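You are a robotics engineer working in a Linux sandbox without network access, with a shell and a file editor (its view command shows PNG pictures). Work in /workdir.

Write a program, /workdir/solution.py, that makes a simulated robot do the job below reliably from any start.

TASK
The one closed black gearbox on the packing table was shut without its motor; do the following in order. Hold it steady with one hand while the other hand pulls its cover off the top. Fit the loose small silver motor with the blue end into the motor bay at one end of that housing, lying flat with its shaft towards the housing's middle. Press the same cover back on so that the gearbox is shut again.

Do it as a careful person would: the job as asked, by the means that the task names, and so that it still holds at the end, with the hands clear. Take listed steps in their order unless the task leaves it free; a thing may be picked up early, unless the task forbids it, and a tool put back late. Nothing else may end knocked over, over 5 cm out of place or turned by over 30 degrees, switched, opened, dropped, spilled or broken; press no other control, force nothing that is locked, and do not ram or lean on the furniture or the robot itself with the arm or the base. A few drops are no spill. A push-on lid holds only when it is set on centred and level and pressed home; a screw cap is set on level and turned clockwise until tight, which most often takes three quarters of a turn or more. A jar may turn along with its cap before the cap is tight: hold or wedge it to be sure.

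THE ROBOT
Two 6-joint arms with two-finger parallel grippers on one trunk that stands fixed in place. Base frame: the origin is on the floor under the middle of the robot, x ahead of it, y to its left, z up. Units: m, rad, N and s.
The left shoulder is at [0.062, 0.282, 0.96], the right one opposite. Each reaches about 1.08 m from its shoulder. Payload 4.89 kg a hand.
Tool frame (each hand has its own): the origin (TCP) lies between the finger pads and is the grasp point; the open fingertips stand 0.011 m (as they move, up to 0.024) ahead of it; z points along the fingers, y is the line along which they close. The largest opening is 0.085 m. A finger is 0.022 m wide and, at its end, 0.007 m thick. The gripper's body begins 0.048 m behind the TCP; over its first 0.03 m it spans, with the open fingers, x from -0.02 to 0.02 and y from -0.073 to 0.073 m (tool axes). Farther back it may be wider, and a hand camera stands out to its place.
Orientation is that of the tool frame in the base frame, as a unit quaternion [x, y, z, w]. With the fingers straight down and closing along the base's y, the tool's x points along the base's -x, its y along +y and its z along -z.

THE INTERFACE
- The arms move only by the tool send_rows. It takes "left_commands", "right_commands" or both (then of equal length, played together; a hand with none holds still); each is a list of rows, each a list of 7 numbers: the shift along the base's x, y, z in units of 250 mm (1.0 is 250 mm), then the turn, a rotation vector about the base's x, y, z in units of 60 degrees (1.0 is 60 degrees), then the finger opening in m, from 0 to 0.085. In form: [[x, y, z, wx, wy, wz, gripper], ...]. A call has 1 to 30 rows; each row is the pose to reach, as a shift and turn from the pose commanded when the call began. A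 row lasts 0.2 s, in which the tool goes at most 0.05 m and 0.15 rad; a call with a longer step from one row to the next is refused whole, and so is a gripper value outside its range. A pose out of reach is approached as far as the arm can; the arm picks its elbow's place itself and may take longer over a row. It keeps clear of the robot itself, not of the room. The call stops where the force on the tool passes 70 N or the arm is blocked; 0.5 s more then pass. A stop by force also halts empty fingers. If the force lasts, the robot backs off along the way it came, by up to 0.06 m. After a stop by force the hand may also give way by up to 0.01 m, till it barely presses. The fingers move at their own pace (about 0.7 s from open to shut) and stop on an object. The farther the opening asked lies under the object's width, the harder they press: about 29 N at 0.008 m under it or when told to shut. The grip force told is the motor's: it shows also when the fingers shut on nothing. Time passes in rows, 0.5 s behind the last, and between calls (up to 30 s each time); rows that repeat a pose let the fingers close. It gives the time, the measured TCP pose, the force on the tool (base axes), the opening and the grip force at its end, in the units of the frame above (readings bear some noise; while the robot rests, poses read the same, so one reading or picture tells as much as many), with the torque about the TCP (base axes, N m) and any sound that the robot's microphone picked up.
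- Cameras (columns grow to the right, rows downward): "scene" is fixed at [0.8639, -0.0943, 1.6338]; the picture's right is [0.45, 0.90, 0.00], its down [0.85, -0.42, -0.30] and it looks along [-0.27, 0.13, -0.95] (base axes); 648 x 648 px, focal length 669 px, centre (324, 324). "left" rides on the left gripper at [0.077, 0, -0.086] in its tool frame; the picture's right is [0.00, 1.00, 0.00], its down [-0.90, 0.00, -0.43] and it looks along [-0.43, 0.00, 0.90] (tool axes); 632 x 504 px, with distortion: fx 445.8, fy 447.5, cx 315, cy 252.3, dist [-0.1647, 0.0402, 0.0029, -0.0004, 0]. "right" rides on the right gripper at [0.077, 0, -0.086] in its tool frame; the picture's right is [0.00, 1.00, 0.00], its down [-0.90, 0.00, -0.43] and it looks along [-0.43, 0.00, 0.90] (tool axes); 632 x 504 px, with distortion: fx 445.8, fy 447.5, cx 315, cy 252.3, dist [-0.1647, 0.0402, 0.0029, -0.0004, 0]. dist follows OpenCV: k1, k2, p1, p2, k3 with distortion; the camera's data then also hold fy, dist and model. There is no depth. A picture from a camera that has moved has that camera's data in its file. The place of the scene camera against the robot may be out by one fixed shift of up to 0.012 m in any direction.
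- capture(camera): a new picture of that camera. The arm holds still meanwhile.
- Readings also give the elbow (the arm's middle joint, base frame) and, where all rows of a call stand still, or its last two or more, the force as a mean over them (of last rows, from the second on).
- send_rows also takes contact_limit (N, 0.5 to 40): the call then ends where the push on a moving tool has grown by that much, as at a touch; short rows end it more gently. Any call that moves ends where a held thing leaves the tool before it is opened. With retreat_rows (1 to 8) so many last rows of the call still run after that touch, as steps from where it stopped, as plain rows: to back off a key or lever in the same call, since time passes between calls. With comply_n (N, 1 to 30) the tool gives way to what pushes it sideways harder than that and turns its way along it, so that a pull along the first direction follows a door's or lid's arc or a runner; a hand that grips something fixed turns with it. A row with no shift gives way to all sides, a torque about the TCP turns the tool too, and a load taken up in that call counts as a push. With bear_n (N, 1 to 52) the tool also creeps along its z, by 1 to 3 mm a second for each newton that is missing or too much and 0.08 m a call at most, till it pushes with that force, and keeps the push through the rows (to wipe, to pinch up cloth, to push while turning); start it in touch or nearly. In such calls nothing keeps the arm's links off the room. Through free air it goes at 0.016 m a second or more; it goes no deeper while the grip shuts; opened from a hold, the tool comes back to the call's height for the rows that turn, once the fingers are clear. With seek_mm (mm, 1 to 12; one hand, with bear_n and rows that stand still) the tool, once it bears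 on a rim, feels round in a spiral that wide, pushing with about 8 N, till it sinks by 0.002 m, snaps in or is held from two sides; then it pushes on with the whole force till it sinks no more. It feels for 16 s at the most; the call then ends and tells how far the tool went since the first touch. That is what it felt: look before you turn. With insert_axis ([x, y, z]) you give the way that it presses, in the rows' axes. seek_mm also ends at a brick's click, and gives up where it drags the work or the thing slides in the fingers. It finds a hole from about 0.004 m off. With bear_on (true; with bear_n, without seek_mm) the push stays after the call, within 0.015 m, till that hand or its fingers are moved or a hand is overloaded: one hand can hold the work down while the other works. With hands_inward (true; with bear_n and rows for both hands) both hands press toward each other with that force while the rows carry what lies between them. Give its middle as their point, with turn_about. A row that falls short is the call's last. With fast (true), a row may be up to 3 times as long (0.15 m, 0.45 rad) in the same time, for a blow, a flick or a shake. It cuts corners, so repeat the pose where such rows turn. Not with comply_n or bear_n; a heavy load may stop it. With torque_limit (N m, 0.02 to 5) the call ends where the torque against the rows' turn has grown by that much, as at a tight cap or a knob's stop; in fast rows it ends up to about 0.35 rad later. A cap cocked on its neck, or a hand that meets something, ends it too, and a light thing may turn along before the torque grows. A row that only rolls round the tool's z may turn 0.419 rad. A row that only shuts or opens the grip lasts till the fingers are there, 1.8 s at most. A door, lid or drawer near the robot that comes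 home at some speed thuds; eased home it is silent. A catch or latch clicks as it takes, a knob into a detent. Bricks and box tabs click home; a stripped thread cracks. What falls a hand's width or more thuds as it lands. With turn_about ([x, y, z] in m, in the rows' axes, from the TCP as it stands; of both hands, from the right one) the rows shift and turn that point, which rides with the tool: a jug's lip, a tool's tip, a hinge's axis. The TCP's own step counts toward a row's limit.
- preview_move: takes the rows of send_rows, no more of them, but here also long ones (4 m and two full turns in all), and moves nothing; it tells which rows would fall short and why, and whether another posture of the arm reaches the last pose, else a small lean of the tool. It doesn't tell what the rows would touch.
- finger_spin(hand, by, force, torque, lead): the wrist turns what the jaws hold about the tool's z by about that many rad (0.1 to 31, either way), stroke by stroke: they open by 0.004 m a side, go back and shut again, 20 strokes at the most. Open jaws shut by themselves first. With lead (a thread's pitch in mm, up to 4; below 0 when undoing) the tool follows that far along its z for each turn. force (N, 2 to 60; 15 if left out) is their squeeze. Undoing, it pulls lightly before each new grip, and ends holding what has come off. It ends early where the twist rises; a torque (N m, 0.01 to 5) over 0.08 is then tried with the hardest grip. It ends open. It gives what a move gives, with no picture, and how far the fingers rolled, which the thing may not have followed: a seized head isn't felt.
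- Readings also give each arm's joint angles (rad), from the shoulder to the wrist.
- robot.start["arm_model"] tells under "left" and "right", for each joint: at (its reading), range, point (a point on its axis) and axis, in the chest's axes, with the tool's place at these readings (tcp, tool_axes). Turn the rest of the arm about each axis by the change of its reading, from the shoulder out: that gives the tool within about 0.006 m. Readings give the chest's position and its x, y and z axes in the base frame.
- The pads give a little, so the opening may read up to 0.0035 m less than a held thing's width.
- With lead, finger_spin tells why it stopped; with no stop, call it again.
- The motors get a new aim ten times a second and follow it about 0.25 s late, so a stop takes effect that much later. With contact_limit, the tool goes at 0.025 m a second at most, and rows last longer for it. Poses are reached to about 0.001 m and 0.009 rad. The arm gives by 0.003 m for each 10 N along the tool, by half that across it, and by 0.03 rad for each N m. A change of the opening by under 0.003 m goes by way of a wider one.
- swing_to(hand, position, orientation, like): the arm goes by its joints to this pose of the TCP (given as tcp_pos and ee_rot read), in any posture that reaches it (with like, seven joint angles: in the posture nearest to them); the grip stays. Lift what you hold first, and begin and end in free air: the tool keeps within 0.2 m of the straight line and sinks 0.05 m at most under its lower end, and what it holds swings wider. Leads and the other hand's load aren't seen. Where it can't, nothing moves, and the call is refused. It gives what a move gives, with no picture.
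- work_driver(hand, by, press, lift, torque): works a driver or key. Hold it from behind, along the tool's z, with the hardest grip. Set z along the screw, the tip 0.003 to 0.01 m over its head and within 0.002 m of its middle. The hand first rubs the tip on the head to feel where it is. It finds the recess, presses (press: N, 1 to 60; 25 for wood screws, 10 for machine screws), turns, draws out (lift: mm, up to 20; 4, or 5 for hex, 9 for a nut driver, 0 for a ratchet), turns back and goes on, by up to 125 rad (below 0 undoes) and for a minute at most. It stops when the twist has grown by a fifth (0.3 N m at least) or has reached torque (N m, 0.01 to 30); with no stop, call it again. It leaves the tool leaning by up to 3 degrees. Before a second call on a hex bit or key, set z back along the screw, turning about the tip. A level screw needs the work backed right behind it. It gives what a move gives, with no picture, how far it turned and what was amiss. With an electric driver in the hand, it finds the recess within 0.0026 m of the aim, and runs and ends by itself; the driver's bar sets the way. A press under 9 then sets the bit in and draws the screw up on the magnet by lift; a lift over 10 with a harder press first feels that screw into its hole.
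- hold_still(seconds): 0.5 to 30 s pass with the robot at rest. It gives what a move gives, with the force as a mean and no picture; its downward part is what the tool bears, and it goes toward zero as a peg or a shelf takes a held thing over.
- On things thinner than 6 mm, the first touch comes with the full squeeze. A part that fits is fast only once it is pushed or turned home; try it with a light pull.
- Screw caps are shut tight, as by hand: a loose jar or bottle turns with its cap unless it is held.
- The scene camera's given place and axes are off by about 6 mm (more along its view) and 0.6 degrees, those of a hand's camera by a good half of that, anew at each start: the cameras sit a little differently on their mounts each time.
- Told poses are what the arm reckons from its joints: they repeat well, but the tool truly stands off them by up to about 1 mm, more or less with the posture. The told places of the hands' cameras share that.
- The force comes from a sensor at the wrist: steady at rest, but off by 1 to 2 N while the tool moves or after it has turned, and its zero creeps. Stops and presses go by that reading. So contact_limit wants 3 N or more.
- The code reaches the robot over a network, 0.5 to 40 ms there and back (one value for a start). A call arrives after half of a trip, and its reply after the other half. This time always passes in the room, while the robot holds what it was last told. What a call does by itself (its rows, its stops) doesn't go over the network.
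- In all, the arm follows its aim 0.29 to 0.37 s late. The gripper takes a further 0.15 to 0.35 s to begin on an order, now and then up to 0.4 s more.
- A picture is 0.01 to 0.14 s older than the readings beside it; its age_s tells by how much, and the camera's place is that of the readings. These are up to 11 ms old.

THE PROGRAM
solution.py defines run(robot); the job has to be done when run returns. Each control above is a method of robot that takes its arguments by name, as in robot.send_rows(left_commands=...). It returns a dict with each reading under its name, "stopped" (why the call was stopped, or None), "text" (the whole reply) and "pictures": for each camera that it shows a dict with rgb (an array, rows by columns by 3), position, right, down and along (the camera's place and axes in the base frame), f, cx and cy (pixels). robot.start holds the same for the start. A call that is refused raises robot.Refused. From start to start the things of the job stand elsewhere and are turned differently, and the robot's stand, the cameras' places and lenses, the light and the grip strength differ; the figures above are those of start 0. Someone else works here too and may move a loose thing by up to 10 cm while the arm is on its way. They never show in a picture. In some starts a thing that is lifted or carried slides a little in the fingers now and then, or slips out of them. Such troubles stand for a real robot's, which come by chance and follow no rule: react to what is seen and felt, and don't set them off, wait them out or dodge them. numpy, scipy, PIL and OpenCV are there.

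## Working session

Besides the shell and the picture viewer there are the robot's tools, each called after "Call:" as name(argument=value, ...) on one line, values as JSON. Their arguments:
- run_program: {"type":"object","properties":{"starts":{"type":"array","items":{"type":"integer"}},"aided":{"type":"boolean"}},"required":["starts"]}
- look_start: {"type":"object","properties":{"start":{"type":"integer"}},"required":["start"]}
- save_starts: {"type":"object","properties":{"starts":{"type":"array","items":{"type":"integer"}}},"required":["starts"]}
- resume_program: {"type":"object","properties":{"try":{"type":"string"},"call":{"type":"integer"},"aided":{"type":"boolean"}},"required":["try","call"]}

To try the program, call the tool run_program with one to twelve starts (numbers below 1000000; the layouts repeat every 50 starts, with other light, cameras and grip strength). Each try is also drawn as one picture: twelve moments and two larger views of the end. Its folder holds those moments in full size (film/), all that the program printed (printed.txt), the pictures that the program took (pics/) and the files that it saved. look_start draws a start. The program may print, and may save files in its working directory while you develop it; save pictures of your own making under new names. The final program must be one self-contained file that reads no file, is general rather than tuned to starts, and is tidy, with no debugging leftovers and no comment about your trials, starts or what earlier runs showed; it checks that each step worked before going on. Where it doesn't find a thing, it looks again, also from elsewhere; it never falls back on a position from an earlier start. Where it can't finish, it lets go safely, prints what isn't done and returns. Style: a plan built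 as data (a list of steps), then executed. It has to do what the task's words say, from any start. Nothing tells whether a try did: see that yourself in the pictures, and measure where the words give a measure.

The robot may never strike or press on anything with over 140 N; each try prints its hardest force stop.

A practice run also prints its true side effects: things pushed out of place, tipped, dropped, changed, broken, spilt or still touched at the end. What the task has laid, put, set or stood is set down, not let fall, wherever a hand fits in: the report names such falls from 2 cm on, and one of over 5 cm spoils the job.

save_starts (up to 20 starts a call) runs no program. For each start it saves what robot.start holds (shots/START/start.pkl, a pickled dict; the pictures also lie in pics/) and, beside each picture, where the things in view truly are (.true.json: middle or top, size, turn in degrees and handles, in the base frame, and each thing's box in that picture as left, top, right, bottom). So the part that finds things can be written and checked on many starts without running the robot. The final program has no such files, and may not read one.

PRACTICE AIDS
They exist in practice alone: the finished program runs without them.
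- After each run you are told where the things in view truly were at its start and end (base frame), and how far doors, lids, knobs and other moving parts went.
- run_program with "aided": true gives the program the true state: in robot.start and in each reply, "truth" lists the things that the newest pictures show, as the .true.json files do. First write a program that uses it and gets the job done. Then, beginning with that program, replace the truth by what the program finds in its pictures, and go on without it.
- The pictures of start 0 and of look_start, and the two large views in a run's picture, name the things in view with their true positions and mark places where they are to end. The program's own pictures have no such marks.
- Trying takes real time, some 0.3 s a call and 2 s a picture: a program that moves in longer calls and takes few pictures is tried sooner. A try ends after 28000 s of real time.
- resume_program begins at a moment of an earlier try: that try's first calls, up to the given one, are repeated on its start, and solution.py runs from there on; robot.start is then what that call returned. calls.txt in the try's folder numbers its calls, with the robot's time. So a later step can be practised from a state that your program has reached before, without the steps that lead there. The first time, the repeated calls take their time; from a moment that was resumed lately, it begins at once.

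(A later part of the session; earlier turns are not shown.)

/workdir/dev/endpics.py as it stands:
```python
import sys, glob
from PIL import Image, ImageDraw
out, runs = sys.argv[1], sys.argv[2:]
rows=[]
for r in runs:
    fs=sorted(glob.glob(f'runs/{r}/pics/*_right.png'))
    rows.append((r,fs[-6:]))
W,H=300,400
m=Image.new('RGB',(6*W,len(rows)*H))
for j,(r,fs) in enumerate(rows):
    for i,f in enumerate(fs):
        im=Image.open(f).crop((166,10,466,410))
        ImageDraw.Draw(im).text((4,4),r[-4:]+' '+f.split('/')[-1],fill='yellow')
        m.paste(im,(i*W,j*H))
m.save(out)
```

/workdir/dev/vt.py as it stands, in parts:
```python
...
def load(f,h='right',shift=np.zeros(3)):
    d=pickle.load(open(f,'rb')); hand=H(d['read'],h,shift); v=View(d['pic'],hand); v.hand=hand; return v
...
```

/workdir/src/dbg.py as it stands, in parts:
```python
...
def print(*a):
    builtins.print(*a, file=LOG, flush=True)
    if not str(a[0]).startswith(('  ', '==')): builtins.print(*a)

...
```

View /workdir/dev/check_040.png

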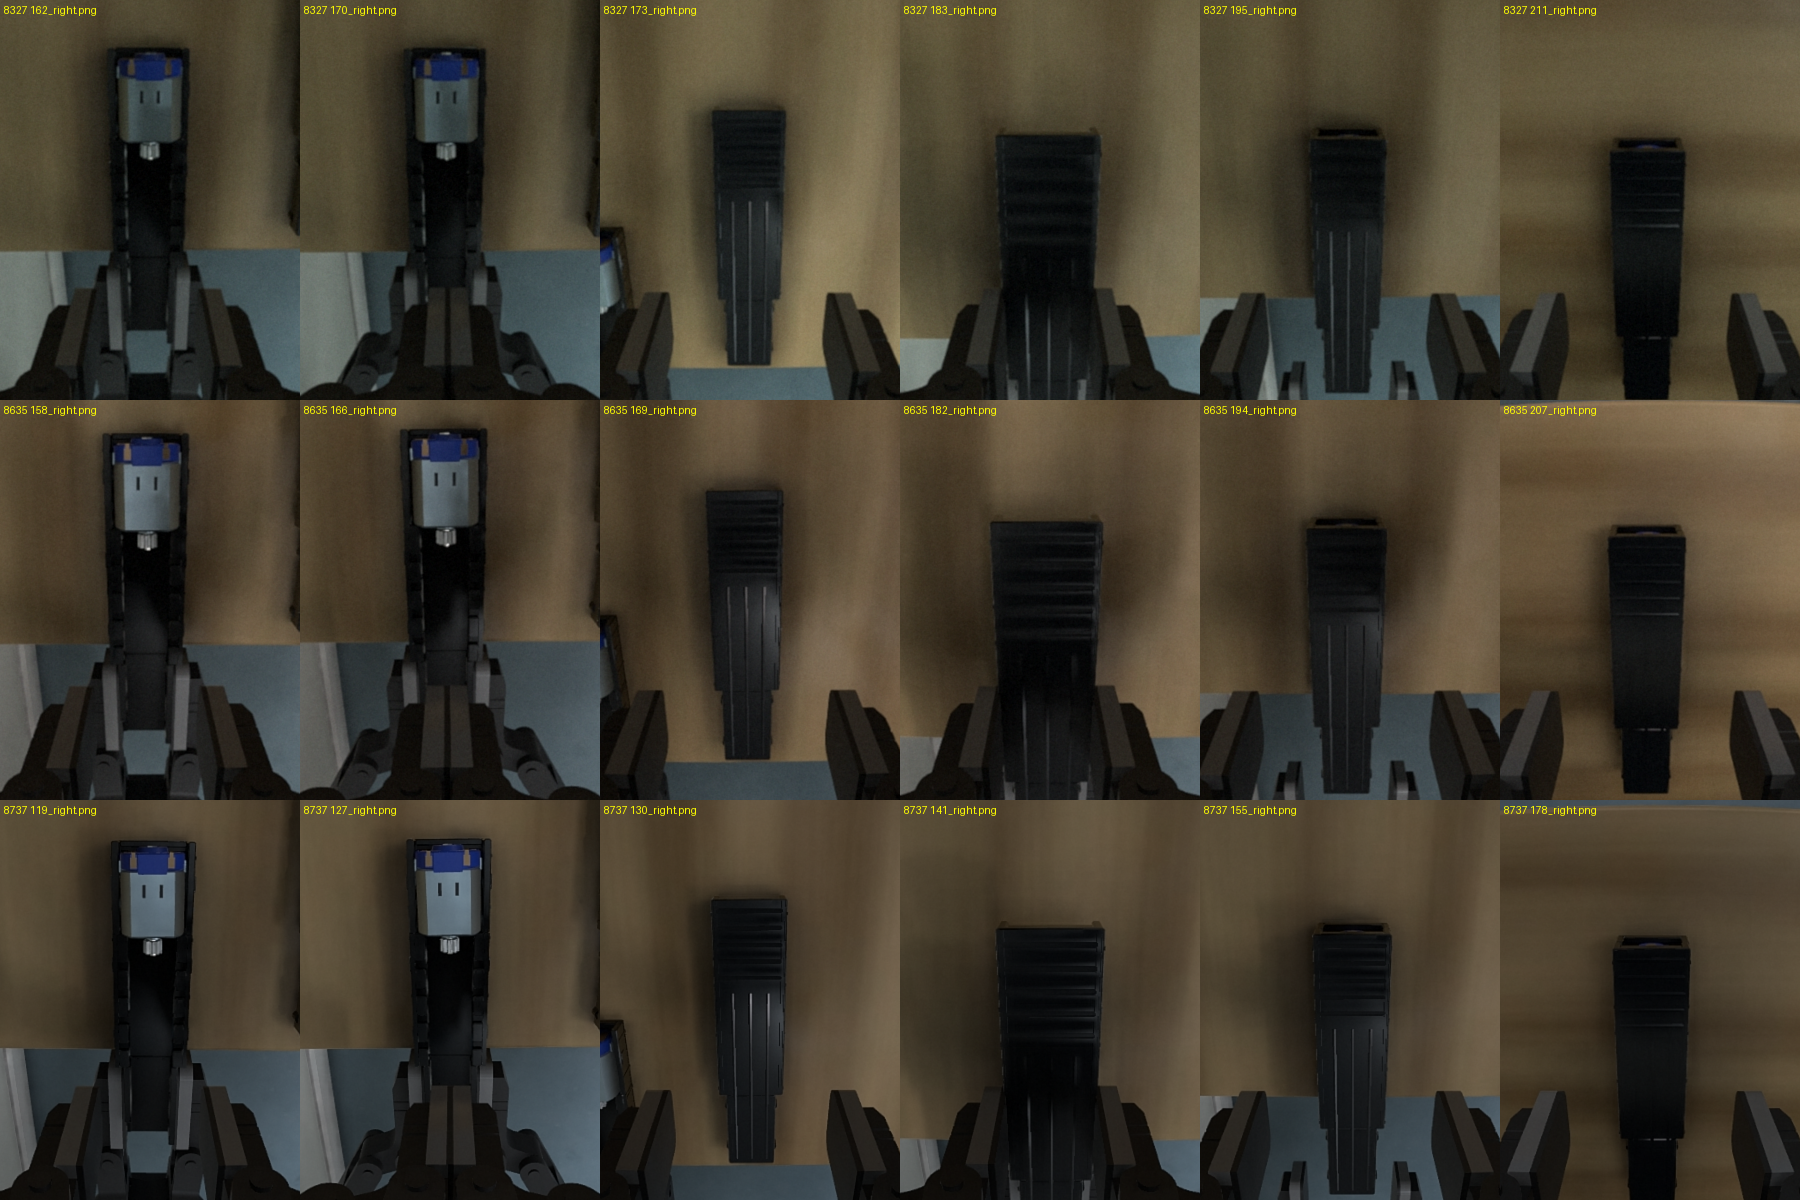

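Call:
run_program(starts=[40,41,42,43,44,45,46,47,48,49], aided=false)

```text
start 40: the program ran to its end; ended at 277 s after 168 calls; force stops 0; side effects: none; picture: runs/041_start40/film.png
truly, at the start (base frame, m): closed gearbox middle [0.815, -0.179, 0.765], turned 45.0 degrees; toy motor middle [0.8, 0.035, 0.768], turned -139.0 degrees; motor bay top [0.788, -0.206, 0.762], turned 45.0 degrees; top left spares cabinet drawer middle [0.896, 0.112, 1.008], slid to 0.0 (shut 0.0, open 0.125); second left spares cabinet drawer middle [0.896, 0.112, 0.935], slid to 0.0 (shut 0.0, open 0.125); third left spares cabinet drawer middle [0.896, 0.112, 0.862], slid to 0.0 (shut 0.0, open 0.125); gearbox cover middle [0.815, -0.179, 0.776], turned 45.0 degrees; bottom left spares cabinet drawer middle [0.896, 0.112, 0.789], slid to 0.0 (shut 0.0, open 0.125); top second spares cabinet drawer middle [0.965, 0.044, 1.008], slid to 0.0 (shut 0.0, open 0.125)
truly, at the end (base frame, m): closed gearbox middle [0.819, -0.178, 0.765], turned 45.0 degrees; toy motor middle [0.791, -0.204, 0.77], turned 45.0 degrees; motor bay top [0.791, -0.205, 0.762], turned 45.0 degrees; gearbox cover middle [0.819, -0.178, 0.776], turned 45.0 degrees; second third spares cabinet drawer middle [1.033, -0.025, 0.935], slid to 0.0 (shut 0.0, open 0.125); toothed rack middle [1.005, -0.054, 0.775], turned -29.0 degrees; second second spares cabinet drawer middle [0.965, 0.044, 0.935], slid to 0.0 (shut 0.0, open 0.125); third third spares cabinet drawer middle [1.033, -0.025, 0.862], slid to 0.0 (shut 0.0, open 0.125); third second spares cabinet drawer middle [0.965, 0.044, 0.862], slid to 0.0 (shut 0.0, open 0.125); top third spares cabinet drawer middle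 [1.033, -0.025, 1.008], slid to 0.0 (shut 0.0, open 0.125); top second spares cabinet drawer middle [0.965, 0.044, 1.008], slid to 0.0 (shut 0.0, open 0.125); bottom third spares cabinet drawer middle [1.033, -0.025, 0.789], slid to 0.0 (shut 0.0, open 0.125); bottom second spares cabinet drawer middle [0.965, 0.044, 0.789], slid to 0.0 (shut 0.0, open 0.125); toothed rack middle [1.033, -0.031, 0.775], turned -52.0 degrees; second left spares cabinet drawer middle [0.896, 0.112, 0.935], slid to 0.0 (shut 0.0, open 0.125); third right spares cabinet drawer middle [1.102, -0.093, 0.862], slid to 0.0 (shut 0.0, open 0.125)
truly, parts that move: top left spares cabinet drawer slides from 0 (shut) to 125 (open) mm: 0 at the start, 0 to 0 on the way, 0 at the end; second left spares cabinet drawer slides from 0 (shut) to 125 (open) mm: 0 at the start, 0 to 0 on the way, 0 at the end; third left spares cabinet drawer slides from 0 (shut) to 125 (open) mm: 0 at the start, 0 to 0 on the way, 0 at the end; bottom left spares cabinet drawer slides from 0 (shut) to 125 (open) mm: 0 at the start, 0 to 0 on the way, 0 at the end; top second spares cabinet drawer slides from 0 (shut) to 125 (open) mm: 0 at the start, 0 to 0 on the way, 0 at the end; second second spares cabinet drawer slides from 0 (shut) to 125 (open) mm: 0 at the start, 0 to 0 on the way, 0 at the end; third second spares cabinet drawer slides from 0 (shut) to 125 (open) mm: 0 at the start, 0 to 0 on the way, 0 at the end; bottom second spares cabinet drawer slides from 0 (shut) to 125 (open) mm: 0 at the start, 0 to 0 on the way, 0 at the end
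The motor is fitted and the gearbox is shut.

start 41: the program ran to its end; ended at 260 s after 159 calls; force stops 0; side effects: none; picture: runs/041_start41/film.png
truly, at the start (base frame, m): closed gearbox middle [0.866, -0.088, 0.765], turned 45.0 degrees; toy motor middle [0.729, 0.075, 0.768], turned -82.0 degrees; motor bay top [0.839, -0.116, 0.762], turned 45.0 degrees; gearbox cover middle [0.866, -0.088, 0.776], turned 45.0 degrees; top left spares cabinet drawer middle [0.932, 0.218, 1.008], slid to 0.0 (shut 0.0, open 0.125); second left spares cabinet drawer middle [0.932, 0.218, 0.935], slid to 0.0 (shut 0.0, open 0.125); third left spares cabinet drawer middle [0.932, 0.218, 0.862], slid to 0.0 (shut 0.0, open 0.125)
truly, at the end (base frame, m): closed gearbox middle [0.869, -0.089, 0.765], turned 45.0 degrees; toy motor middle [0.843, -0.116, 0.77], turned 45.0 degrees; motor bay top [0.842, -0.117, 0.762], turned 45.0 degrees; gearbox cover middle [0.869, -0.089, 0.776], turned 45.0 degrees; second third spares cabinet drawer middle [1.069, 0.081, 0.935], slid to 0.0 (shut 0.0, open 0.125); toothed rack middle [1.04, 0.051, 0.775], turned -29.0 degrees; third third spares cabinet drawer middle [1.069, 0.081, 0.862], slid to 0.0 (shut 0.0, open 0.125); second second spares cabinet drawer middle [1.0, 0.149, 0.935], slid to 0.0 (shut 0.0, open 0.125); third second spares cabinet drawer middle [1.0, 0.149, 0.862], slid to 0.0 (shut 0.0, open 0.125); top second spares cabinet drawer middle [1.0, 0.149, 1.008], slid to 0.0 (shut 0.0, open 0.125); bottom third spares cabinet drawer middle [1.069, 0.081, 0.789], slid to 0.0 (shut 0.0, open 0.125); third right spares cabinet drawer middle [1.137, 0.012, 0.862], slid to 0.0 (shut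 0.0, open 0.125); toothed rack middle [1.068, 0.074, 0.775], turned -52.0 degrees; bottom second spares cabinet drawer middle [1.0, 0.149, 0.789], slid to 0.0 (shut 0.0, open 0.125); second left spares cabinet drawer middle [0.932, 0.218, 0.935], slid to 0.0 (shut 0.0, open 0.125); bottom right spares cabinet drawer middle [1.137, 0.012, 0.789], slid to 0.0 (shut 0.0, open 0.125)
truly, parts that move: top left spares cabinet drawer slides from 0 (shut) to 125 (open) mm: 0 at the start, 0 to 0 on the way, 0 at the end; second left spares cabinet drawer slides from 0 (shut) to 125 (open) mm: 0 at the start, 0 to 0 on the way, 0 at the end; third left spares cabinet drawer slides from 0 (shut) to 125 (open) mm: 0 at the start, 0 to 0 on the way, 0 at the end; bottom left spares cabinet drawer slides from 0 (shut) to 125 (open) mm: 0 at the start, 0 to 0 on the way, 0 at the end; second second spares cabinet drawer slides from 0 (shut) to 125 (open) mm: 0 at the start, 0 to 0 on the way, 0 at the end; top second spares cabinet drawer slides from 0 (shut) to 125 (open) mm: 0 at the start, 0 to 0 on the way, 0 at the end; third second spares cabinet drawer slides from 0 (shut) to 125 (open) mm: 0 at the start, 0 to 0 on the way, 0 at the end; bottom second spares cabinet drawer slides from 0 (shut) to 125 (open) mm: 0 at the start, 0 to 0 on the way, 0 at the end
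The motor is fitted and the gearbox is shut.

start 42: the program ran to its end; ended at 274 s after 172 calls; force stops 0; side effects: none; picture: runs/041_start42/film.png
truly, at the start (base frame, m): closed gearbox middle [0.759, -0.052, 0.765], turned 45.0 degrees; toy motor middle [0.663, 0.241, 0.768], turned 113.0 degrees; motor bay top [0.732, -0.08, 0.762], turned 45.0 degrees; gearbox cover middle [0.759, -0.052, 0.776], turned 45.0 degrees; top left spares cabinet drawer middle [0.932, 0.147, 1.008], slid to 0.0 (shut 0.0, open 0.125); second left spares cabinet drawer middle [0.932, 0.147, 0.935], slid to 0.0 (shut 0.0, open 0.125); third left spares cabinet drawer middle [0.932, 0.147, 0.862], slid to 0.0 (shut 0.0, open 0.125)
truly, at the end (base frame, m): closed gearbox middle [0.76, -0.051, 0.765], turned 46.0 degrees; toy motor middle [0.734, -0.078, 0.77], turned 45.0 degrees; motor bay top [0.733, -0.079, 0.762], turned 46.0 degrees; gearbox cover middle [0.76, -0.051, 0.776], turned 45.0 degrees; second left spares cabinet drawer middle [0.932, 0.147, 0.935], slid to 0.0 (shut 0.0, open 0.125); third left spares cabinet drawer middle [0.932, 0.147, 0.862], slid to 0.0 (shut 0.0, open 0.125); second second spares cabinet drawer middle [1.0, 0.079, 0.935], slid to 0.0 (shut 0.0, open 0.125); top left spares cabinet drawer middle [0.932, 0.147, 1.008], slid to 0.0 (shut 0.0, open 0.125); third second spares cabinet drawer middle [1.0, 0.079, 0.862], slid to 0.0 (shut 0.0, open 0.125); bottom left spares cabinet drawer middle [0.932, 0.147, 0.789], slid to 0.0 (shut 0.0, open 0.125); bottom second spares cabinet drawer middle [1.0, 0.079, 0.789], slid to 0.0 (shut 0.0, open 0.125); third third spares cabinet drawer middle [1.069,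 0.01, 0.862], slid to 0.0 (shut 0.0, open 0.125); bottom third spares cabinet drawer middle [1.069, 0.01, 0.789], slid to 0.0 (shut 0.0, open 0.125); bottom right spares cabinet drawer middle [1.137, -0.058, 0.789], slid to 0.0 (shut 0.0, open 0.125)
truly, parts that move: top left spares cabinet drawer slides from 0 (shut) to 125 (open) mm: 0 at the start, 0 to 0 on the way, 0 at the end; second left spares cabinet drawer slides from 0 (shut) to 125 (open) mm: 0 at the start, 0 to 0 on the way, 0 at the end; third left spares cabinet drawer slides from 0 (shut) to 125 (open) mm: 0 at the start, 0 to 0 on the way, 0 at the end; bottom left spares cabinet drawer slides from 0 (shut) to 125 (open) mm: 0 at the start, 0 to 0 on the way, 0 at the end; second second spares cabinet drawer slides from 0 (shut) to 125 (open) mm: 0 at the start, 0 to 0 on the way, 0 at the end; third second spares cabinet drawer slides from 0 (shut) to 125 (open) mm: 0 at the start, 0 to 0 on the way, 0 at the end; bottom second spares cabinet drawer slides from 0 (shut) to 125 (open) mm: 0 at the start, 0 to 0 on the way, 0 at the end; third third spares cabinet drawer slides from 0 (shut) to 125 (open) mm: 0 at the start, 0 to 0 on the way, 0 at the end
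The motor is fitted and the gearbox is shut.

start 43: the program ran to its end; ended at 268 s after 156 calls; force stops 0; side effects: none; picture: runs/041_start43/film.png
truly, at the start (base frame, m): closed gearbox middle [0.878, -0.17, 0.765], turned 45.0 degrees; toy motor middle [0.772, -0.058, 0.768], turned -70.0 degrees; motor bay top [0.85, -0.198, 0.762], turned 45.0 degrees; top left spares cabinet drawer middle [0.861, 0.218, 1.008], slid to 0.0 (shut 0.0, open 0.125); second left spares cabinet drawer middle [0.861, 0.218, 0.935], slid to 0.0 (shut 0.0, open 0.125); third left spares cabinet drawer middle [0.861, 0.218, 0.862], slid to 0.0 (shut 0.0, open 0.125); top second spares cabinet drawer middle [0.929, 0.15, 1.008], slid to 0.0 (shut 0.0, open 0.125); second second spares cabinet drawer middle [0.929, 0.15, 0.935], slid to 0.0 (shut 0.0, open 0.125); bottom left spares cabinet drawer middle [0.861, 0.218, 0.789], slid to 0.0 (shut 0.0, open 0.125); third second spares cabinet drawer middle [0.929, 0.15, 0.862], slid to 0.0 (shut 0.0, open 0.125); top third spares cabinet drawer middle [0.998, 0.081, 1.008], slid to 0.0 (shut 0.0, open 0.125); bottom second spares cabinet drawer middle [0.929, 0.15, 0.789], slid to 0.0 (shut 0.0, open 0.125); second third spares cabinet drawer middle [0.998, 0.081, 0.935], slid to 0.0 (shut 0.0, open 0.125)
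truly, at the end (base frame, m): closed gearbox middle [0.883, -0.168, 0.765], turned 45.0 degrees; toy motor middle [0.856, -0.194, 0.77], turned 45.0 degrees; motor bay top [0.856, -0.195, 0.762], turned 45.0 degrees; gearbox cover middle [0.883, -0.168, 0.776], turned 45.0 degrees; second right spares cabinet drawer middle [1.067, 0.013, 0.935], slid to 0.0 (shut 0.0, open 0.125); third right spares cabinet drawer middle [1.067, 0.013, 0.862], slid to 0.0 (shut 0.0, open 0.125); top right spares cabinet drawer middle [1.067, 0.013, 1.008], slid to 0.0 (shut 0.0, open 0.125); second third spares cabinet drawer middle [0.998, 0.081, 0.935], slid to 0.0 (shut 0.0, open 0.125); toothed rack middle [0.97, 0.052, 0.775], turned -29.0 degrees; third third spares cabinet drawer middle [0.998, 0.081, 0.862], slid to 0.0 (shut 0.0, open 0.125); top third spares cabinet drawer middle [0.998, 0.081, 1.008], slid to 0.0 (shut 0.0, open 0.125); bottom right spares cabinet drawer middle [1.067, 0.013, 0.789], slid to 0.0 (shut 0.0, open 0.125); bottom third spares cabinet drawer middle [0.998, 0.081, 0.789], slid to 0.0 (shut 0.0, open 0.125); toothed rack middle [0.997, 0.075, 0.775], turned -52.0 degrees; second second spares cabinet drawer middle [0.929, 0.15, 0.935], slid to 0.0 (shut 0.0, open 0.125); third second spares cabinet drawer middle [0.929, 0.15, 0.862], slid to 0.0 (shut 0.0, open 0.125)
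truly, parts that move: top left spares cabinet drawer slides from 0 (shut) to 125 (open) mm: 0 at the start, 0 to 0 on the way, 0 at the end; second left spares cabinet drawer slides from 0 (shut) to 125 (open) mm: 0 at the start, 0 to 0 on the way, 0 at the end; third left spares cabinet drawer slides from 0 (shut) to 125 (open) mm: 0 at the start, 0 to 0 on the way, 0 at the end; top second spares cabinet drawer slides from 0 (shut) to 125 (open) mm: 0 at the start, 0 to 0 on the way, 0 at the end; second second spares cabinet drawer slides from 0 (shut) to 125 (open) mm: 0 at the start, 0 to 0 on the way, 0 at the end; bottom left spares cabinet drawer slides from 0 (shut) to 125 (open) mm: 0 at the start, 0 to 0 on the way, 0 at the end; third second spares cabinet drawer slides from 0 (shut) to 125 (open) mm: 0 at the start, 0 to 0 on the way, 0 at the end; top third spares cabinet drawer slides from 0 (shut) to 125 (open) mm: 0 at the start, 0 to 0 on the way, 0 at the end
The motor is fitted and the gearbox is shut.

start 44: the program ran to its end; ended at 249 s after 142 calls; force stops 0; side effects: none; picture: runs/041_start44/film.png
truly, at the start (base frame, m): closed gearbox middle [0.769, -0.133, 0.765], turned 45.0 degrees; toy motor middle [0.767, -0.217, 0.768], turned 1.0 degrees; motor bay top [0.742, -0.16, 0.762], turned 45.0 degrees; top left spares cabinet drawer middle [0.825, 0.183, 1.008], slid to 0.0 (shut 0.0, open 0.125); second left spares cabinet drawer middle [0.825, 0.183, 0.935], slid to 0.0 (shut 0.0, open 0.125); third left spares cabinet drawer middle [0.825, 0.183, 0.862], slid to 0.0 (shut 0.0, open 0.125); top second spares cabinet drawer middle [0.894, 0.114, 1.008], slid to 0.0 (shut 0.0, open 0.125); second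 second spares cabinet drawer middle [0.894, 0.114, 0.935], slid to 0.0 (shut 0.0, open 0.125); bottom left spares cabinet drawer middle [0.825, 0.183, 0.789], slid to 0.0 (shut 0.0, open 0.125); third second spares cabinet drawer middle [0.894, 0.114, 0.862], slid to 0.0 (shut 0.0, open 0.125); top third spares cabinet drawer middle [0.963, 0.046, 1.008], slid to 0.0 (shut 0.0, open 0.125); bottom second spares cabinet drawer middle [0.894, 0.114, 0.789], slid to 0.0 (shut 0.0, open 0.125); gearbox cover middle [0.769, -0.133, 0.776], turned 45.0 degrees; second third spares cabinet drawer middle [0.963, 0.046, 0.935], slid to 0.0 (shut 0.0, open 0.125)
truly, at the end (base frame, m): closed gearbox middle [0.769, -0.131, 0.765], turned 45.0 degrees; toy motor middle [0.742, -0.158, 0.77], turned 42.0 degrees; motor bay top [0.741, -0.158, 0.762], turned 45.0 degrees; gearbox cover middle [0.769, -0.131, 0.776], turned 45.0 degrees; second third spares cabinet drawer middle [0.963, 0.046, 0.935], slid to 0.0 (shut 0.0, open 0.125); toothed rack middle [0.934, 0.016, 0.775], turned -29.0 degrees; third third spares cabinet drawer middle [0.963, 0.046, 0.862], slid to 0.0 (shut 0.0, open 0.125); top third spares cabinet drawer middle [0.963, 0.046, 1.008], slid to 0.0 (shut 0.0, open 0.125); second second spares cabinet drawer middle [0.894, 0.114, 0.935], slid to 0.0 (shut 0.0, open 0.125); third second spares cabinet drawer middle [0.894, 0.114, 0.862], slid to 0.0 (shut 0.0, open 0.125); top second spares cabinet drawer middle [0.894, 0.114, 1.008], slid to 0.0 (shut 0.0, open 0.125); bottom third spares cabinet drawer middle [0.963, 0.046, 0.789], slid to 0.0 (shut 0.0, open 0.125); toothed rack middle [0.962, 0.039, 0.775], turned -52.0 degrees; bottom second spares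 cabinet drawer middle [0.894, 0.114, 0.789], slid to 0.0 (shut 0.0, open 0.125); bottom right spares cabinet drawer middle [1.031, -0.023, 0.789], slid to 0.0 (shut 0.0, open 0.125); second left spares cabinet drawer middle [0.825, 0.183, 0.935], slid to 0.0 (shut 0.0, open 0.125)
truly, parts that move: top left spares cabinet drawer slides from 0 (shut) to 125 (open) mm: 0 at the start, 0 to 0 on the way, 0 at the end; second left spares cabinet drawer slides from 0 (shut) to 125 (open) mm: 0 at the start, 0 to 0 on the way, 0 at the end; third left spares cabinet drawer slides from 0 (shut) to 125 (open) mm: 0 at the start, 0 to 0 on the way, 0 at the end; top second spares cabinet drawer slides from 0 (shut) to 125 (open) mm: 0 at the start, 0 to 0 on the way, 0 at the end; second second spares cabinet drawer slides from 0 (shut) to 125 (open) mm: 0 at the start, 0 to 0 on the way, 0 at the end; bottom left spares cabinet drawer slides from 0 (shut) to 125 (open) mm: 0 at the start, 0 to 0 on the way, 0 at the end; third second spares cabinet drawer slides from 0 (shut) to 125 (open) mm: 0 at the start, 0 to 0 on the way, 0 at the end; top third spares cabinet drawer slides from 0 (shut) to 125 (open) mm: 0 at the start, 0 to 0 on the way, 0 at the end
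The motor is fitted and the gearbox is shut.

start 45: the program ran to its end; ended at 262 s after 156 calls; force stops 0; side effects: none; picture: runs/041_start45/film.png
truly, at the start (base frame, m): closed gearbox middle [0.944, -0.166, 0.765], turned 45.0 degrees; toy motor middle [0.873, -0.144, 0.768], turned -84.0 degrees; motor bay top [0.917, -0.193, 0.762], turned 45.0 degrees; top left spares cabinet drawer middle [0.931, 0.218, 1.008], slid to 0.0 (shut 0.0, open 0.125); second left spares cabinet drawer middle [0.931, 0.218, 0.935], slid to 0.0 (shut 0.0, open 0.125); top second spares cabinet drawer middle [1.0, 0.15, 1.008], slid to 0.0 (shut 0.0, open 0.125); third left spares cabinet drawer middle [0.931, 0.218, 0.862], slid to 0.0 (shut 0.0, open 0.125); second second spares cabinet drawer middle [1.0, 0.15, 0.935], slid to 0.0 (shut 0.0, open 0.125)
truly, at the end (base frame, m): closed gearbox middle [0.945, -0.162, 0.765], turned 45.0 degrees; toy motor middle [0.918, -0.189, 0.77], turned 45.0 degrees; motor bay top [0.917, -0.189, 0.762], turned 45.0 degrees; gearbox cover middle [0.945, -0.162, 0.776], turned 45.0 degrees; toothed rack middle [1.04, 0.052, 0.775], turned -29.0 degrees; third right spares cabinet drawer middle [1.137, 0.013, 0.862], slid to 0.0 (shut 0.0, open 0.125); second third spares cabinet drawer middle [1.069, 0.081, 0.935], slid to 0.0 (shut 0.0, open 0.125); third third spares cabinet drawer middle [1.069, 0.081, 0.862], slid to 0.0 (shut 0.0, open 0.125); top third spares cabinet drawer middle [1.069, 0.081, 1.008], slid to 0.0 (shut 0.0, open 0.125); bottom right spares cabinet drawer middle [1.137, 0.013, 0.789], slid to 0.0 (shut 0.0, open 0.125); bottom third spares cabinet drawer middle [1.069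, 0.081, 0.789], slid to 0.0 (shut 0.0, open 0.125); toothed rack middle [1.068, 0.075, 0.775], turned -52.0 degrees; second second spares cabinet drawer middle [1.0, 0.15, 0.935], slid to 0.0 (shut 0.0, open 0.125); third second spares cabinet drawer middle [1.0, 0.15, 0.862], slid to 0.0 (shut 0.0, open 0.125); top second spares cabinet drawer middle [1.0, 0.15, 1.008], slid to 0.0 (shut 0.0, open 0.125); bottom second spares cabinet drawer middle [1.0, 0.15, 0.789], slid to 0.0 (shut 0.0, open 0.125)
truly, parts that move: top left spares cabinet drawer slides from 0 (shut) to 125 (open) mm: 0 at the start, 0 to 0 on the way, 0 at the end; second left spares cabinet drawer slides from 0 (shut) to 125 (open) mm: 0 at the start, 0 to 0 on the way, 0 at the end; top second spares cabinet drawer slides from 0 (shut) to 125 (open) mm: 0 at the start, 0 to 0 on the way, 0 at the end; third left spares cabinet drawer slides from 0 (shut) to 125 (open) mm: 0 at the start, 0 to 0 on the way, 0 at the end; second second spares cabinet drawer slides from 0 (shut) to 125 (open) mm: 0 at the start, 0 to 0 on the way, 0 at the end; bottom left spares cabinet drawer slides from 0 (shut) to 125 (open) mm: 0 at the start, 0 to 0 on the way, 0 at the end; third second spares cabinet drawer slides from 0 (shut) to 125 (open) mm: 0 at the start, 0 to 0 on the way, 0 at the end; bottom second spares cabinet drawer slides from 0 (shut) to 125 (open) mm: 0 at the start, 0 to 0 on the way, 0 at the end
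The motor is fitted and the gearbox is shut.

start 46: the program ran to its end; ended at 283 s after 164 calls; force stops 0; side effects: none; picture: runs/041_start46/film.png
truly, at the start (base frame, m): closed gearbox middle [0.824, -0.188, 0.765], turned 45.0 degrees; toy motor middle [0.808, -0.008, 0.768], turned 3.0 degrees; motor bay top [0.797, -0.216, 0.762], turned 45.0 degrees; top left spares cabinet drawer middle [0.861, 0.147, 1.008], slid to 0.0 (shut 0.0, open 0.125); second left spares cabinet drawer middle [0.861, 0.147, 0.935], slid to 0.0 (shut 0.0, open 0.125); third left spares cabinet drawer middle [0.861, 0.147, 0.862], slid to 0.0 (shut 0.0, open 0.125); bottom left spares cabinet drawer middle [0.861, 0.147, 0.789], slid to 0.0 (shut 0.0, open 0.125); gearbox cover middle [0.824, -0.188, 0.776], turned 45.0 degrees; top second spares cabinet drawer middle [0.929, 0.079, 1.008], slid to 0.0 (shut 0.0, open 0.125); second second spares cabinet drawer middle [0.929, 0.079, 0.935], slid to 0.0 (shut 0.0, open 0.125); third second spares cabinet drawer middle [0.929, 0.079, 0.862], slid to 0.0 (shut 0.0, open 0.125)
truly, at the end (base frame, m): closed gearbox middle [0.828, -0.184, 0.765], turned 45.0 degrees; motor bay top [0.8, -0.212, 0.762], turned 45.0 degrees; gearbox cover middle [0.828, -0.184, 0.776], turned 45.0 degrees; second third spares cabinet drawer middle [0.998, 0.01, 0.935], slid to 0.0 (shut 0.0, open 0.125); toothed rack middle [0.97, -0.02, 0.775], turned -29.0 degrees; third third spares cabinet drawer middle [0.998, 0.01, 0.862], slid to 0.0 (shut 0.0, open 0.125); second right spares cabinet drawer middle [1.067, -0.058, 0.935], slid to 0.0 (shut 0.0, open 0.125); top third spares cabinet drawer middle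 [0.998, 0.01, 1.008], slid to 0.0 (shut 0.0, open 0.125); third right spares cabinet drawer middle [1.067, -0.058, 0.862], slid to 0.0 (shut 0.0, open 0.125); second second spares cabinet drawer middle [0.929, 0.079, 0.935], slid to 0.0 (shut 0.0, open 0.125); top right spares cabinet drawer middle [1.067, -0.058, 1.008], slid to 0.0 (shut 0.0, open 0.125); third second spares cabinet drawer middle [0.929, 0.079, 0.862], slid to 0.0 (shut 0.0, open 0.125); bottom third spares cabinet drawer middle [0.998, 0.01, 0.789], slid to 0.0 (shut 0.0, open 0.125); toothed rack middle [0.997, 0.004, 0.775], turned -52.0 degrees; top second spares cabinet drawer middle [0.929, 0.079, 1.008], slid to 0.0 (shut 0.0, open 0.125); bottom right spares cabinet drawer middle [1.067, -0.058, 0.789], slid to 0.0 (shut 0.0, open 0.125)
truly, parts that move: top left spares cabinet drawer slides from 0 (shut) to 125 (open) mm: 0 at the start, 0 to 0 on the way, 0 at the end; second left spares cabinet drawer slides from 0 (shut) to 125 (open) mm: 0 at the start, 0 to 0 on the way, 0 at the end; third left spares cabinet drawer slides from 0 (shut) to 125 (open) mm: 0 at the start, 0 to 0 on the way, 0 at the end; bottom left spares cabinet drawer slides from 0 (shut) to 125 (open) mm: 0 at the start, 0 to 0 on the way, 0 at the end; top second spares cabinet drawer slides from 0 (shut) to 125 (open) mm: 0 at the start, 0 to 0 on the way, 0 at the end; second second spares cabinet drawer slides from 0 (shut) to 125 (open) mm: 0 at the start, 0 to 0 on the way, 0 at the end; third second spares cabinet drawer slides from 0 (shut) to 125 (open) mm: 0 at the start, 0 to 0 on the way, 0 at the end; bottom second spares cabinet drawer slides from 0 (shut) to 125 (open) mm: 0 at the start, 0 to 0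 on the way, 0 at the end
The motor is fitted and the gearbox is shut.

start 47: the program ran to its end; ended at 229 s after 141 calls; force stops 0; side effects: none; picture: runs/041_start47/film.png
truly, at the start (base frame, m): closed gearbox middle [0.718, -0.01, 0.765], turned 45.0 degrees; toy motor middle [0.532, 0.07, 0.768], turned 77.0 degrees; motor bay top [0.69, -0.038, 0.762], turned 45.0 degrees; top left spares cabinet drawer middle [0.896, 0.183, 1.008], slid to 0.0 (shut 0.0, open 0.125); second left spares cabinet drawer middle [0.896, 0.183, 0.935], slid to 0.0 (shut 0.0, open 0.125); third left spares cabinet drawer middle [0.896, 0.183, 0.862], slid to 0.0 (shut 0.0, open 0.125); gearbox cover middle [0.718, -0.01, 0.776], turned 45.0 degrees; bottom left spares cabinet drawer middle [0.896, 0.183, 0.789], slid to 0.0 (shut 0.0, open 0.125); top second spares cabinet drawer middle [0.965, 0.115, 1.008], slid to 0.0 (shut 0.0, open 0.125); second second spares cabinet drawer middle [0.965, 0.115, 0.935], slid to 0.0 (shut 0.0, open 0.125); third second spares cabinet drawer middle [0.965, 0.115, 0.862], slid to 0.0 (shut 0.0, open 0.125)
truly, at the end (base frame, m): closed gearbox middle [0.721, -0.006, 0.765], turned 45.0 degrees; toy motor middle [0.694, -0.033, 0.77], turned 45.0 degrees; motor bay top [0.694, -0.034, 0.762], turned 45.0 degrees; gearbox cover middle [0.721, -0.006, 0.776], turned 45.0 degrees; second left spares cabinet drawer middle [0.896, 0.183, 0.935], slid to 0.0 (shut 0.0, open 0.125); third left spares cabinet drawer middle [0.896, 0.183, 0.862], slid to 0.0 (shut 0.0, open 0.125); second second spares cabinet drawer middle [0.965, 0.115, 0.935], slid to 0.0 (shut 0.0, open 0.125); top left spares cabinet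 drawer middle [0.896, 0.183, 1.008], slid to 0.0 (shut 0.0, open 0.125); third second spares cabinet drawer middle [0.965, 0.115, 0.862], slid to 0.0 (shut 0.0, open 0.125); top second spares cabinet drawer middle [0.965, 0.115, 1.008], slid to 0.0 (shut 0.0, open 0.125); bottom left spares cabinet drawer middle [0.896, 0.183, 0.789], slid to 0.0 (shut 0.0, open 0.125); bottom second spares cabinet drawer middle [0.965, 0.115, 0.789], slid to 0.0 (shut 0.0, open 0.125); second third spares cabinet drawer middle [1.033, 0.046, 0.935], slid to 0.0 (shut 0.0, open 0.125); third third spares cabinet drawer middle [1.033, 0.046, 0.862], slid to 0.0 (shut 0.0, open 0.125); bottom third spares cabinet drawer middle [1.033, 0.046, 0.789], slid to 0.0 (shut 0.0, open 0.125); third right spares cabinet drawer middle [1.102, -0.023, 0.862], slid to 0.0 (shut 0.0, open 0.125)
truly, parts that move: top left spares cabinet drawer slides from 0 (shut) to 125 (open) mm: 0 at the start, 0 to 0 on the way, 0 at the end; second left spares cabinet drawer slides from 0 (shut) to 125 (open) mm: 0 at the start, 0 to 0 on the way, 0 at the end; third left spares cabinet drawer slides from 0 (shut) to 125 (open) mm: 0 at the start, 0 to 0 on the way, 0 at the end; bottom left spares cabinet drawer slides from 0 (shut) to 125 (open) mm: 0 at the start, 0 to 0 on the way, 0 at the end; top second spares cabinet drawer slides from 0 (shut) to 125 (open) mm: 0 at the start, 0 to 0 on the way, 0 at the end; second second spares cabinet drawer slides from 0 (shut) to 125 (open) mm: 0 at the start, 0 to 0 on the way, 0 at the end; third second spares cabinet drawer slides from 0 (shut) to 125 (open) mm: 0 at the start, 0 to 0 on the way, 0 at the end; bottom second spares cabinet drawer slides from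 0 (shut) to 125 (open) mm: 0 at the start, 0 to 0 on the way, 0 at the end
The motor is fitted and the gearbox is shut.

start 48: the program ran to its end; ended at 279 s after 165 calls; force stops 0; side effects: none; picture: runs/041_start48/film.png
truly, at the start (base frame, m): closed gearbox middle [0.693, -0.056, 0.765], turned 45.0 degrees; toy motor middle [0.537, 0.109, 0.768], turned -15.0 degrees; motor bay top [0.666, -0.084, 0.762], turned 45.0 degrees; top left spares cabinet drawer middle [0.861, 0.148, 1.008], slid to 0.0 (shut 0.0, open 0.125); second left spares cabinet drawer middle [0.861, 0.148, 0.935], slid to 0.0 (shut 0.0, open 0.125); third left spares cabinet drawer middle [0.861, 0.148, 0.862], slid to 0.0 (shut 0.0, open 0.125); gearbox cover middle [0.693, -0.056, 0.776], turned 45.0 degrees; second second spares cabinet drawer middle [0.929, 0.079, 0.935], slid to 0.0 (shut 0.0, open 0.125); bottom left spares cabinet drawer middle [0.861, 0.148, 0.789], slid to 0.0 (shut 0.0, open 0.125); third second spares cabinet drawer middle [0.929, 0.079, 0.862], slid to 0.0 (shut 0.0, open 0.125); packing box middle [1.054, -0.304, 0.79], turned -42.0 degrees; bottom second spares cabinet drawer middle [0.929, 0.079, 0.789], slid to 0.0 (shut 0.0, open 0.125)
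truly, at the end (base frame, m): closed gearbox middle [0.697, -0.053, 0.765], turned 45.0 degrees; toy motor middle [0.67, -0.079, 0.77], turned 45.0 degrees; motor bay top [0.669, -0.08, 0.762], turned 45.0 degrees; gearbox cover middle [0.697, -0.053, 0.777], turned 45.0 degrees; second left spares cabinet drawer middle [0.861, 0.148, 0.935], slid to 0.0 (shut 0.0, open 0.125); third left spares cabinet drawer middle [0.861, 0.148, 0.862], slid to 0.0 (shut 0.0, open 0.125); second second spares cabinet drawer middle [0.929, 0.079, 0.935], slid to 0.0 (shut 0.0, open 0.125); third second spares cabinet drawer middle [0.929, 0.079, 0.862], slid to 0.0 (shut 0.0, open 0.125); top left spares cabinet drawer middle [0.861, 0.148, 1.008], slid to 0.0 (shut 0.0, open 0.125); bottom left spares cabinet drawer middle [0.861, 0.148, 0.789], slid to 0.0 (shut 0.0, open 0.125); bottom second spares cabinet drawer middle [0.929, 0.079, 0.789], slid to 0.0 (shut 0.0, open 0.125); second third spares cabinet drawer middle [0.998, 0.011, 0.935], slid to 0.0 (shut 0.0, open 0.125); third third spares cabinet drawer middle [0.998, 0.011, 0.862], slid to 0.0 (shut 0.0, open 0.125); bottom third spares cabinet drawer middle [0.998, 0.011, 0.789], slid to 0.0 (shut 0.0, open 0.125); bottom right spares cabinet drawer middle [1.067, -0.058, 0.789], slid to 0.0 (shut 0.0, open 0.125)
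truly, parts that move: top left spares cabinet drawer slides from 0 (shut) to 125 (open) mm: 0 at the start, 0 to 0 on the way, 0 at the end; second left spares cabinet drawer slides from 0 (shut) to 125 (open) mm: 0 at the start, 0 to 0 on the way, 0 at the end; third left spares cabinet drawer slides from 0 (shut) to 125 (open) mm: 0 at the start, 0 to 0 on the way, 0 at the end; second second spares cabinet drawer slides from 0 (shut) to 125 (open) mm: 0 at the start, 0 to 0 on the way, 0 at the end; bottom left spares cabinet drawer slides from 0 (shut) to 125 (open) mm: 0 at the start, 0 to 0 on the way, 0 at the end; third second spares cabinet drawer slides from 0 (shut) to 125 (open) mm: 0 at the start, 0 to 0 on the way, 0 at the end; bottom second spares cabinet drawer slides from 0 (shut) to 125 (open) mm: 0 at the start, 0 to 0 on the way, 0 at the end; second third spares cabinet drawer slides from 0 (shut) to 125 (open) mm: 0 at the start, 0 to 0 on the way, 0 at the end
The motor is fitted and the gearbox is shut.

start 49: the program ran to its end; ended at 236 s after 149 calls; force stops 0; side effects: none; picture: runs/041_start49/film.png
truly, at the start (base frame, m): closed gearbox middle [0.825, -0.047, 0.765], turned 45.0 degrees; toy motor middle [0.706, 0.229, 0.768], turned 20.0 degrees; motor bay top [0.798, -0.075, 0.762], turned 45.0 degrees; top left spares cabinet drawer middle [0.896, 0.253, 1.008], slid to 0.0 (shut 0.0, open 0.125); second left spares cabinet drawer middle [0.896, 0.253, 0.935], slid to 0.0 (shut 0.0, open 0.125); third left spares cabinet drawer middle [0.896, 0.253, 0.862], slid to 0.0 (shut 0.0, open 0.125); bottom left spares cabinet drawer middle [0.896, 0.253, 0.789], slid to 0.0 (shut 0.0, open 0.125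); top second spares cabinet drawer middle [0.965, 0.185, 1.008], slid to 0.0 (shut 0.0, open 0.125); second second spares cabinet drawer middle [0.965, 0.185, 0.935], slid to 0.0 (shut 0.0, open 0.125); third second spares cabinet drawer middle [0.965, 0.185, 0.862], slid to 0.0 (shut 0.0, open 0.125); gearbox cover middle [0.825, -0.047, 0.776], turned 45.0 degrees; bottom second spares cabinet drawer middle [0.965, 0.185, 0.789], slid to 0.0 (shut 0.0, open 0.125); top third spares cabinet drawer middle [1.033, 0.116, 1.008], slid to 0.0 (shut 0.0, open 0.125); second third spares cabinet drawer middle [1.033, 0.116, 0.935], slid to 0.0 (shut 0.0, open 0.125); third third spares cabinet drawer middle [1.033, 0.116, 0.862], slid to 0.0 (shut 0.0, open 0.125)
truly, at the end (base frame, m): closed gearbox middle [0.824, -0.046, 0.765], turned 44.0 degrees; toy motor middle [0.798, -0.072, 0.77], turned 43.0 degrees; motor bay top [0.797, -0.073, 0.762], turned 44.0 degrees; gearbox cover middle [0.824, -0.046, 0.776], turned 44.0 degrees; second third spares cabinet drawer middle [1.033, 0.116, 0.935], slid to 0.0 (shut 0.0, open 0.125); toothed rack middle [1.005, 0.087, 0.775], turned -29.0 degrees; third third spares cabinet drawer middle [1.033, 0.116, 0.862], slid to 0.0 (shut 0.0, open 0.125); second second spares cabinet drawer middle [0.965, 0.185, 0.935], slid to 0.0 (shut 0.0, open 0.125); third second spares cabinet drawer middle [0.965, 0.185, 0.862], slid to 0.0 (shut 0.0, open 0.125); top third spares cabinet drawer middle [1.033, 0.116, 1.008], slid to 0.0 (shut 0.0, open 0.125); top second spares cabinet drawer middle [0.965, 0.185, 1.008], slid to 0.0 (shut 0.0, open 0.125); second right spares cabinet drawer middle [1.102, 0.048, 0.935], slid to 0.0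 (shut 0.0, open 0.125); bottom third spares cabinet drawer middle [1.033, 0.116, 0.789], slid to 0.0 (shut 0.0, open 0.125); third right spares cabinet drawer middle [1.102, 0.048, 0.862], slid to 0.0 (shut 0.0, open 0.125); toothed rack middle [1.033, 0.11, 0.775], turned -52.0 degrees; bottom second spares cabinet drawer middle [0.965, 0.185, 0.789], slid to 0.0 (shut 0.0, open 0.125)
truly, parts that move: top left spares cabinet drawer slides from 0 (shut) to 125 (open) mm: 0 at the start, 0 to 0 on the way, 0 at the end; second left spares cabinet drawer slides from 0 (shut) to 125 (open) mm: 0 at the start, 0 to 0 on the way, 0 at the end; third left spares cabinet drawer slides from 0 (shut) to 125 (open) mm: 0 at the start, 0 to 0 on the way, 0 at the end; bottom left spares cabinet drawer slides from 0 (shut) to 125 (open) mm: 0 at the start, 0 to 0 on the way, 0 at the end; top second spares cabinet drawer slides from 0 (shut) to 125 (open) mm: 0 at the start, 0 to 0 on the way, 0 at the end; second second spares cabinet drawer slides from 0 (shut) to 125 (open) mm: 0 at the start, 0 to 0 on the way, 0 at the end; third second spares cabinet drawer slides from 0 (shut) to 125 (open) mm: 0 at the start, 0 to 0 on the way, 0 at the end; bottom second spares cabinet drawer slides from 0 (shut) to 125 (open) mm: 0 at the start, 0 to 0 on the way, 0 at the end
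The motor is fitted and the gearbox is shut.
```

```bash
cd /workdir; python3 dev/endpics.py dev/check_041.png 041_start46 041_start48 041_start47; ls shots/0/pics; python3 - <<'E'
import json,glob
f=glob.glob('/workdir/shots/0/pics/*scene*.true.json')[0]
d=json.load(open(f))
for t in (d if isinstance(d,list) else d.get('things',d)):
    s=json.dumps(t)
    if 'gearbox' in s or 'motor' in s: print(s[:400])
E
tail -32 runs/041_start48/calls.txt | tr '\n' ';'; echo; tail -32 runs/041_start47/calls.txt | tr '\n' ';'; echo; ls runs/041_start48/film
```

```text
000_left.json
000_left.png
000_left.true.json
000_right.json
000_right.png
000_right.true.json
000_scene.json
000_scene.png
000_scene.true.json
{"name": "closed gearbox", "centre": [0.745, 0.033, 0.765], "size": [0.114, 0.026, 0.011], "yaw": 45.0, "tilt": 0, "foot_top_z": [0.76, 0.771], "box": [329, 397, 412, 424]}
{"name": "toy motor", "centre": [0.909, 0.096, 0.768], "size": [0.032, 0.019, 0.015], "yaw": 128.0, "tilt": 0, "foot_top_z": [0.76, 0.775], "box": [464, 483, 487, 511]}
{"name": "motor bay", "top": [0.718, 0.005, 0.762], "size": [0.035, 0.021], "yaw": 45.0}
{"name": "gearbox cover", "centre": [0.745, 0.033, 0.776], "size": [0.114, 0.026, 0.01], "yaw": 45.0, "tilt": 0, "foot_top_z": [0.771, 0.781], "box": [329, 378, 418, 423]}
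134 228.4 s send_rows;135 229.7 s send_rows;136 231.0 s send_rows;137 232.3 s send_rows;138 235.2 s send_rows;139 237.1 s send_rows;140 238.1 s send_rows;141 239.8 s send_rows;142 241.5 s send_rows;143 243.2 s send_rows;144 245.1 s send_rows;145 246.4 s send_rows;146 247.6 s send_rows;147 247.6 s capture;148 249.5 s send_rows;149 250.6 s send_rows;150 253.1 s send_rows;151 254.2 s send_rows;152 255.5 s send_rows;153 256.8 s send_rows;154 258.6 s send_rows;155 259.9 s send_rows;156 265.2 s send_rows;157 266.3 s send_rows;158 267.6 s send_rows;159 268.9 s send_rows;160 271.0 s send_rows;161 272.8 s send_rows;162 274.7 s send_rows;163 276.4 s send_rows;164 276.4 s capture;165 278.6 s send_rows;
110 181.2 s send_rows;111 183.1 s send_rows;112 183.1 s capture;113 184.4 s send_rows;114 185.7 s send_rows;115 188.5 s send_rows;116 190.3 s send_rows;117 191.4 s send_rows;118 193.0 s send_rows;119 194.6 s send_rows;120 196.3 s send_rows;121 198.1 s send_rows;122 199.4 s send_rows;123 200.4 s send_rows;124 200.4 s capture;125 202.3 s send_rows;126 203.3 s send_rows;127 205.8 s send_rows;128 206.8 s send_rows;129 208.6 s send_rows;130 209.9 s send_rows;131 214.7 s send_rows;132 215.7 s send_rows;133 217.0 s send_rows;134 218.2 s send_rows;135 219.4 s send_rows;136 221.5 s send_rows;137 223.3 s send_rows;138 225.6 s send_rows;139 227.2 s send_rows;140 227.2 s capture;141 229.2 s send_rows;
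00_0s.png
01_25s.png
02_41s.png
03_60s.png
04_81s.png
05_100s.png
06_119s.png
07_142s.png
08_169s.png
09_201s.png
10_237s.png
11_279s.png
```

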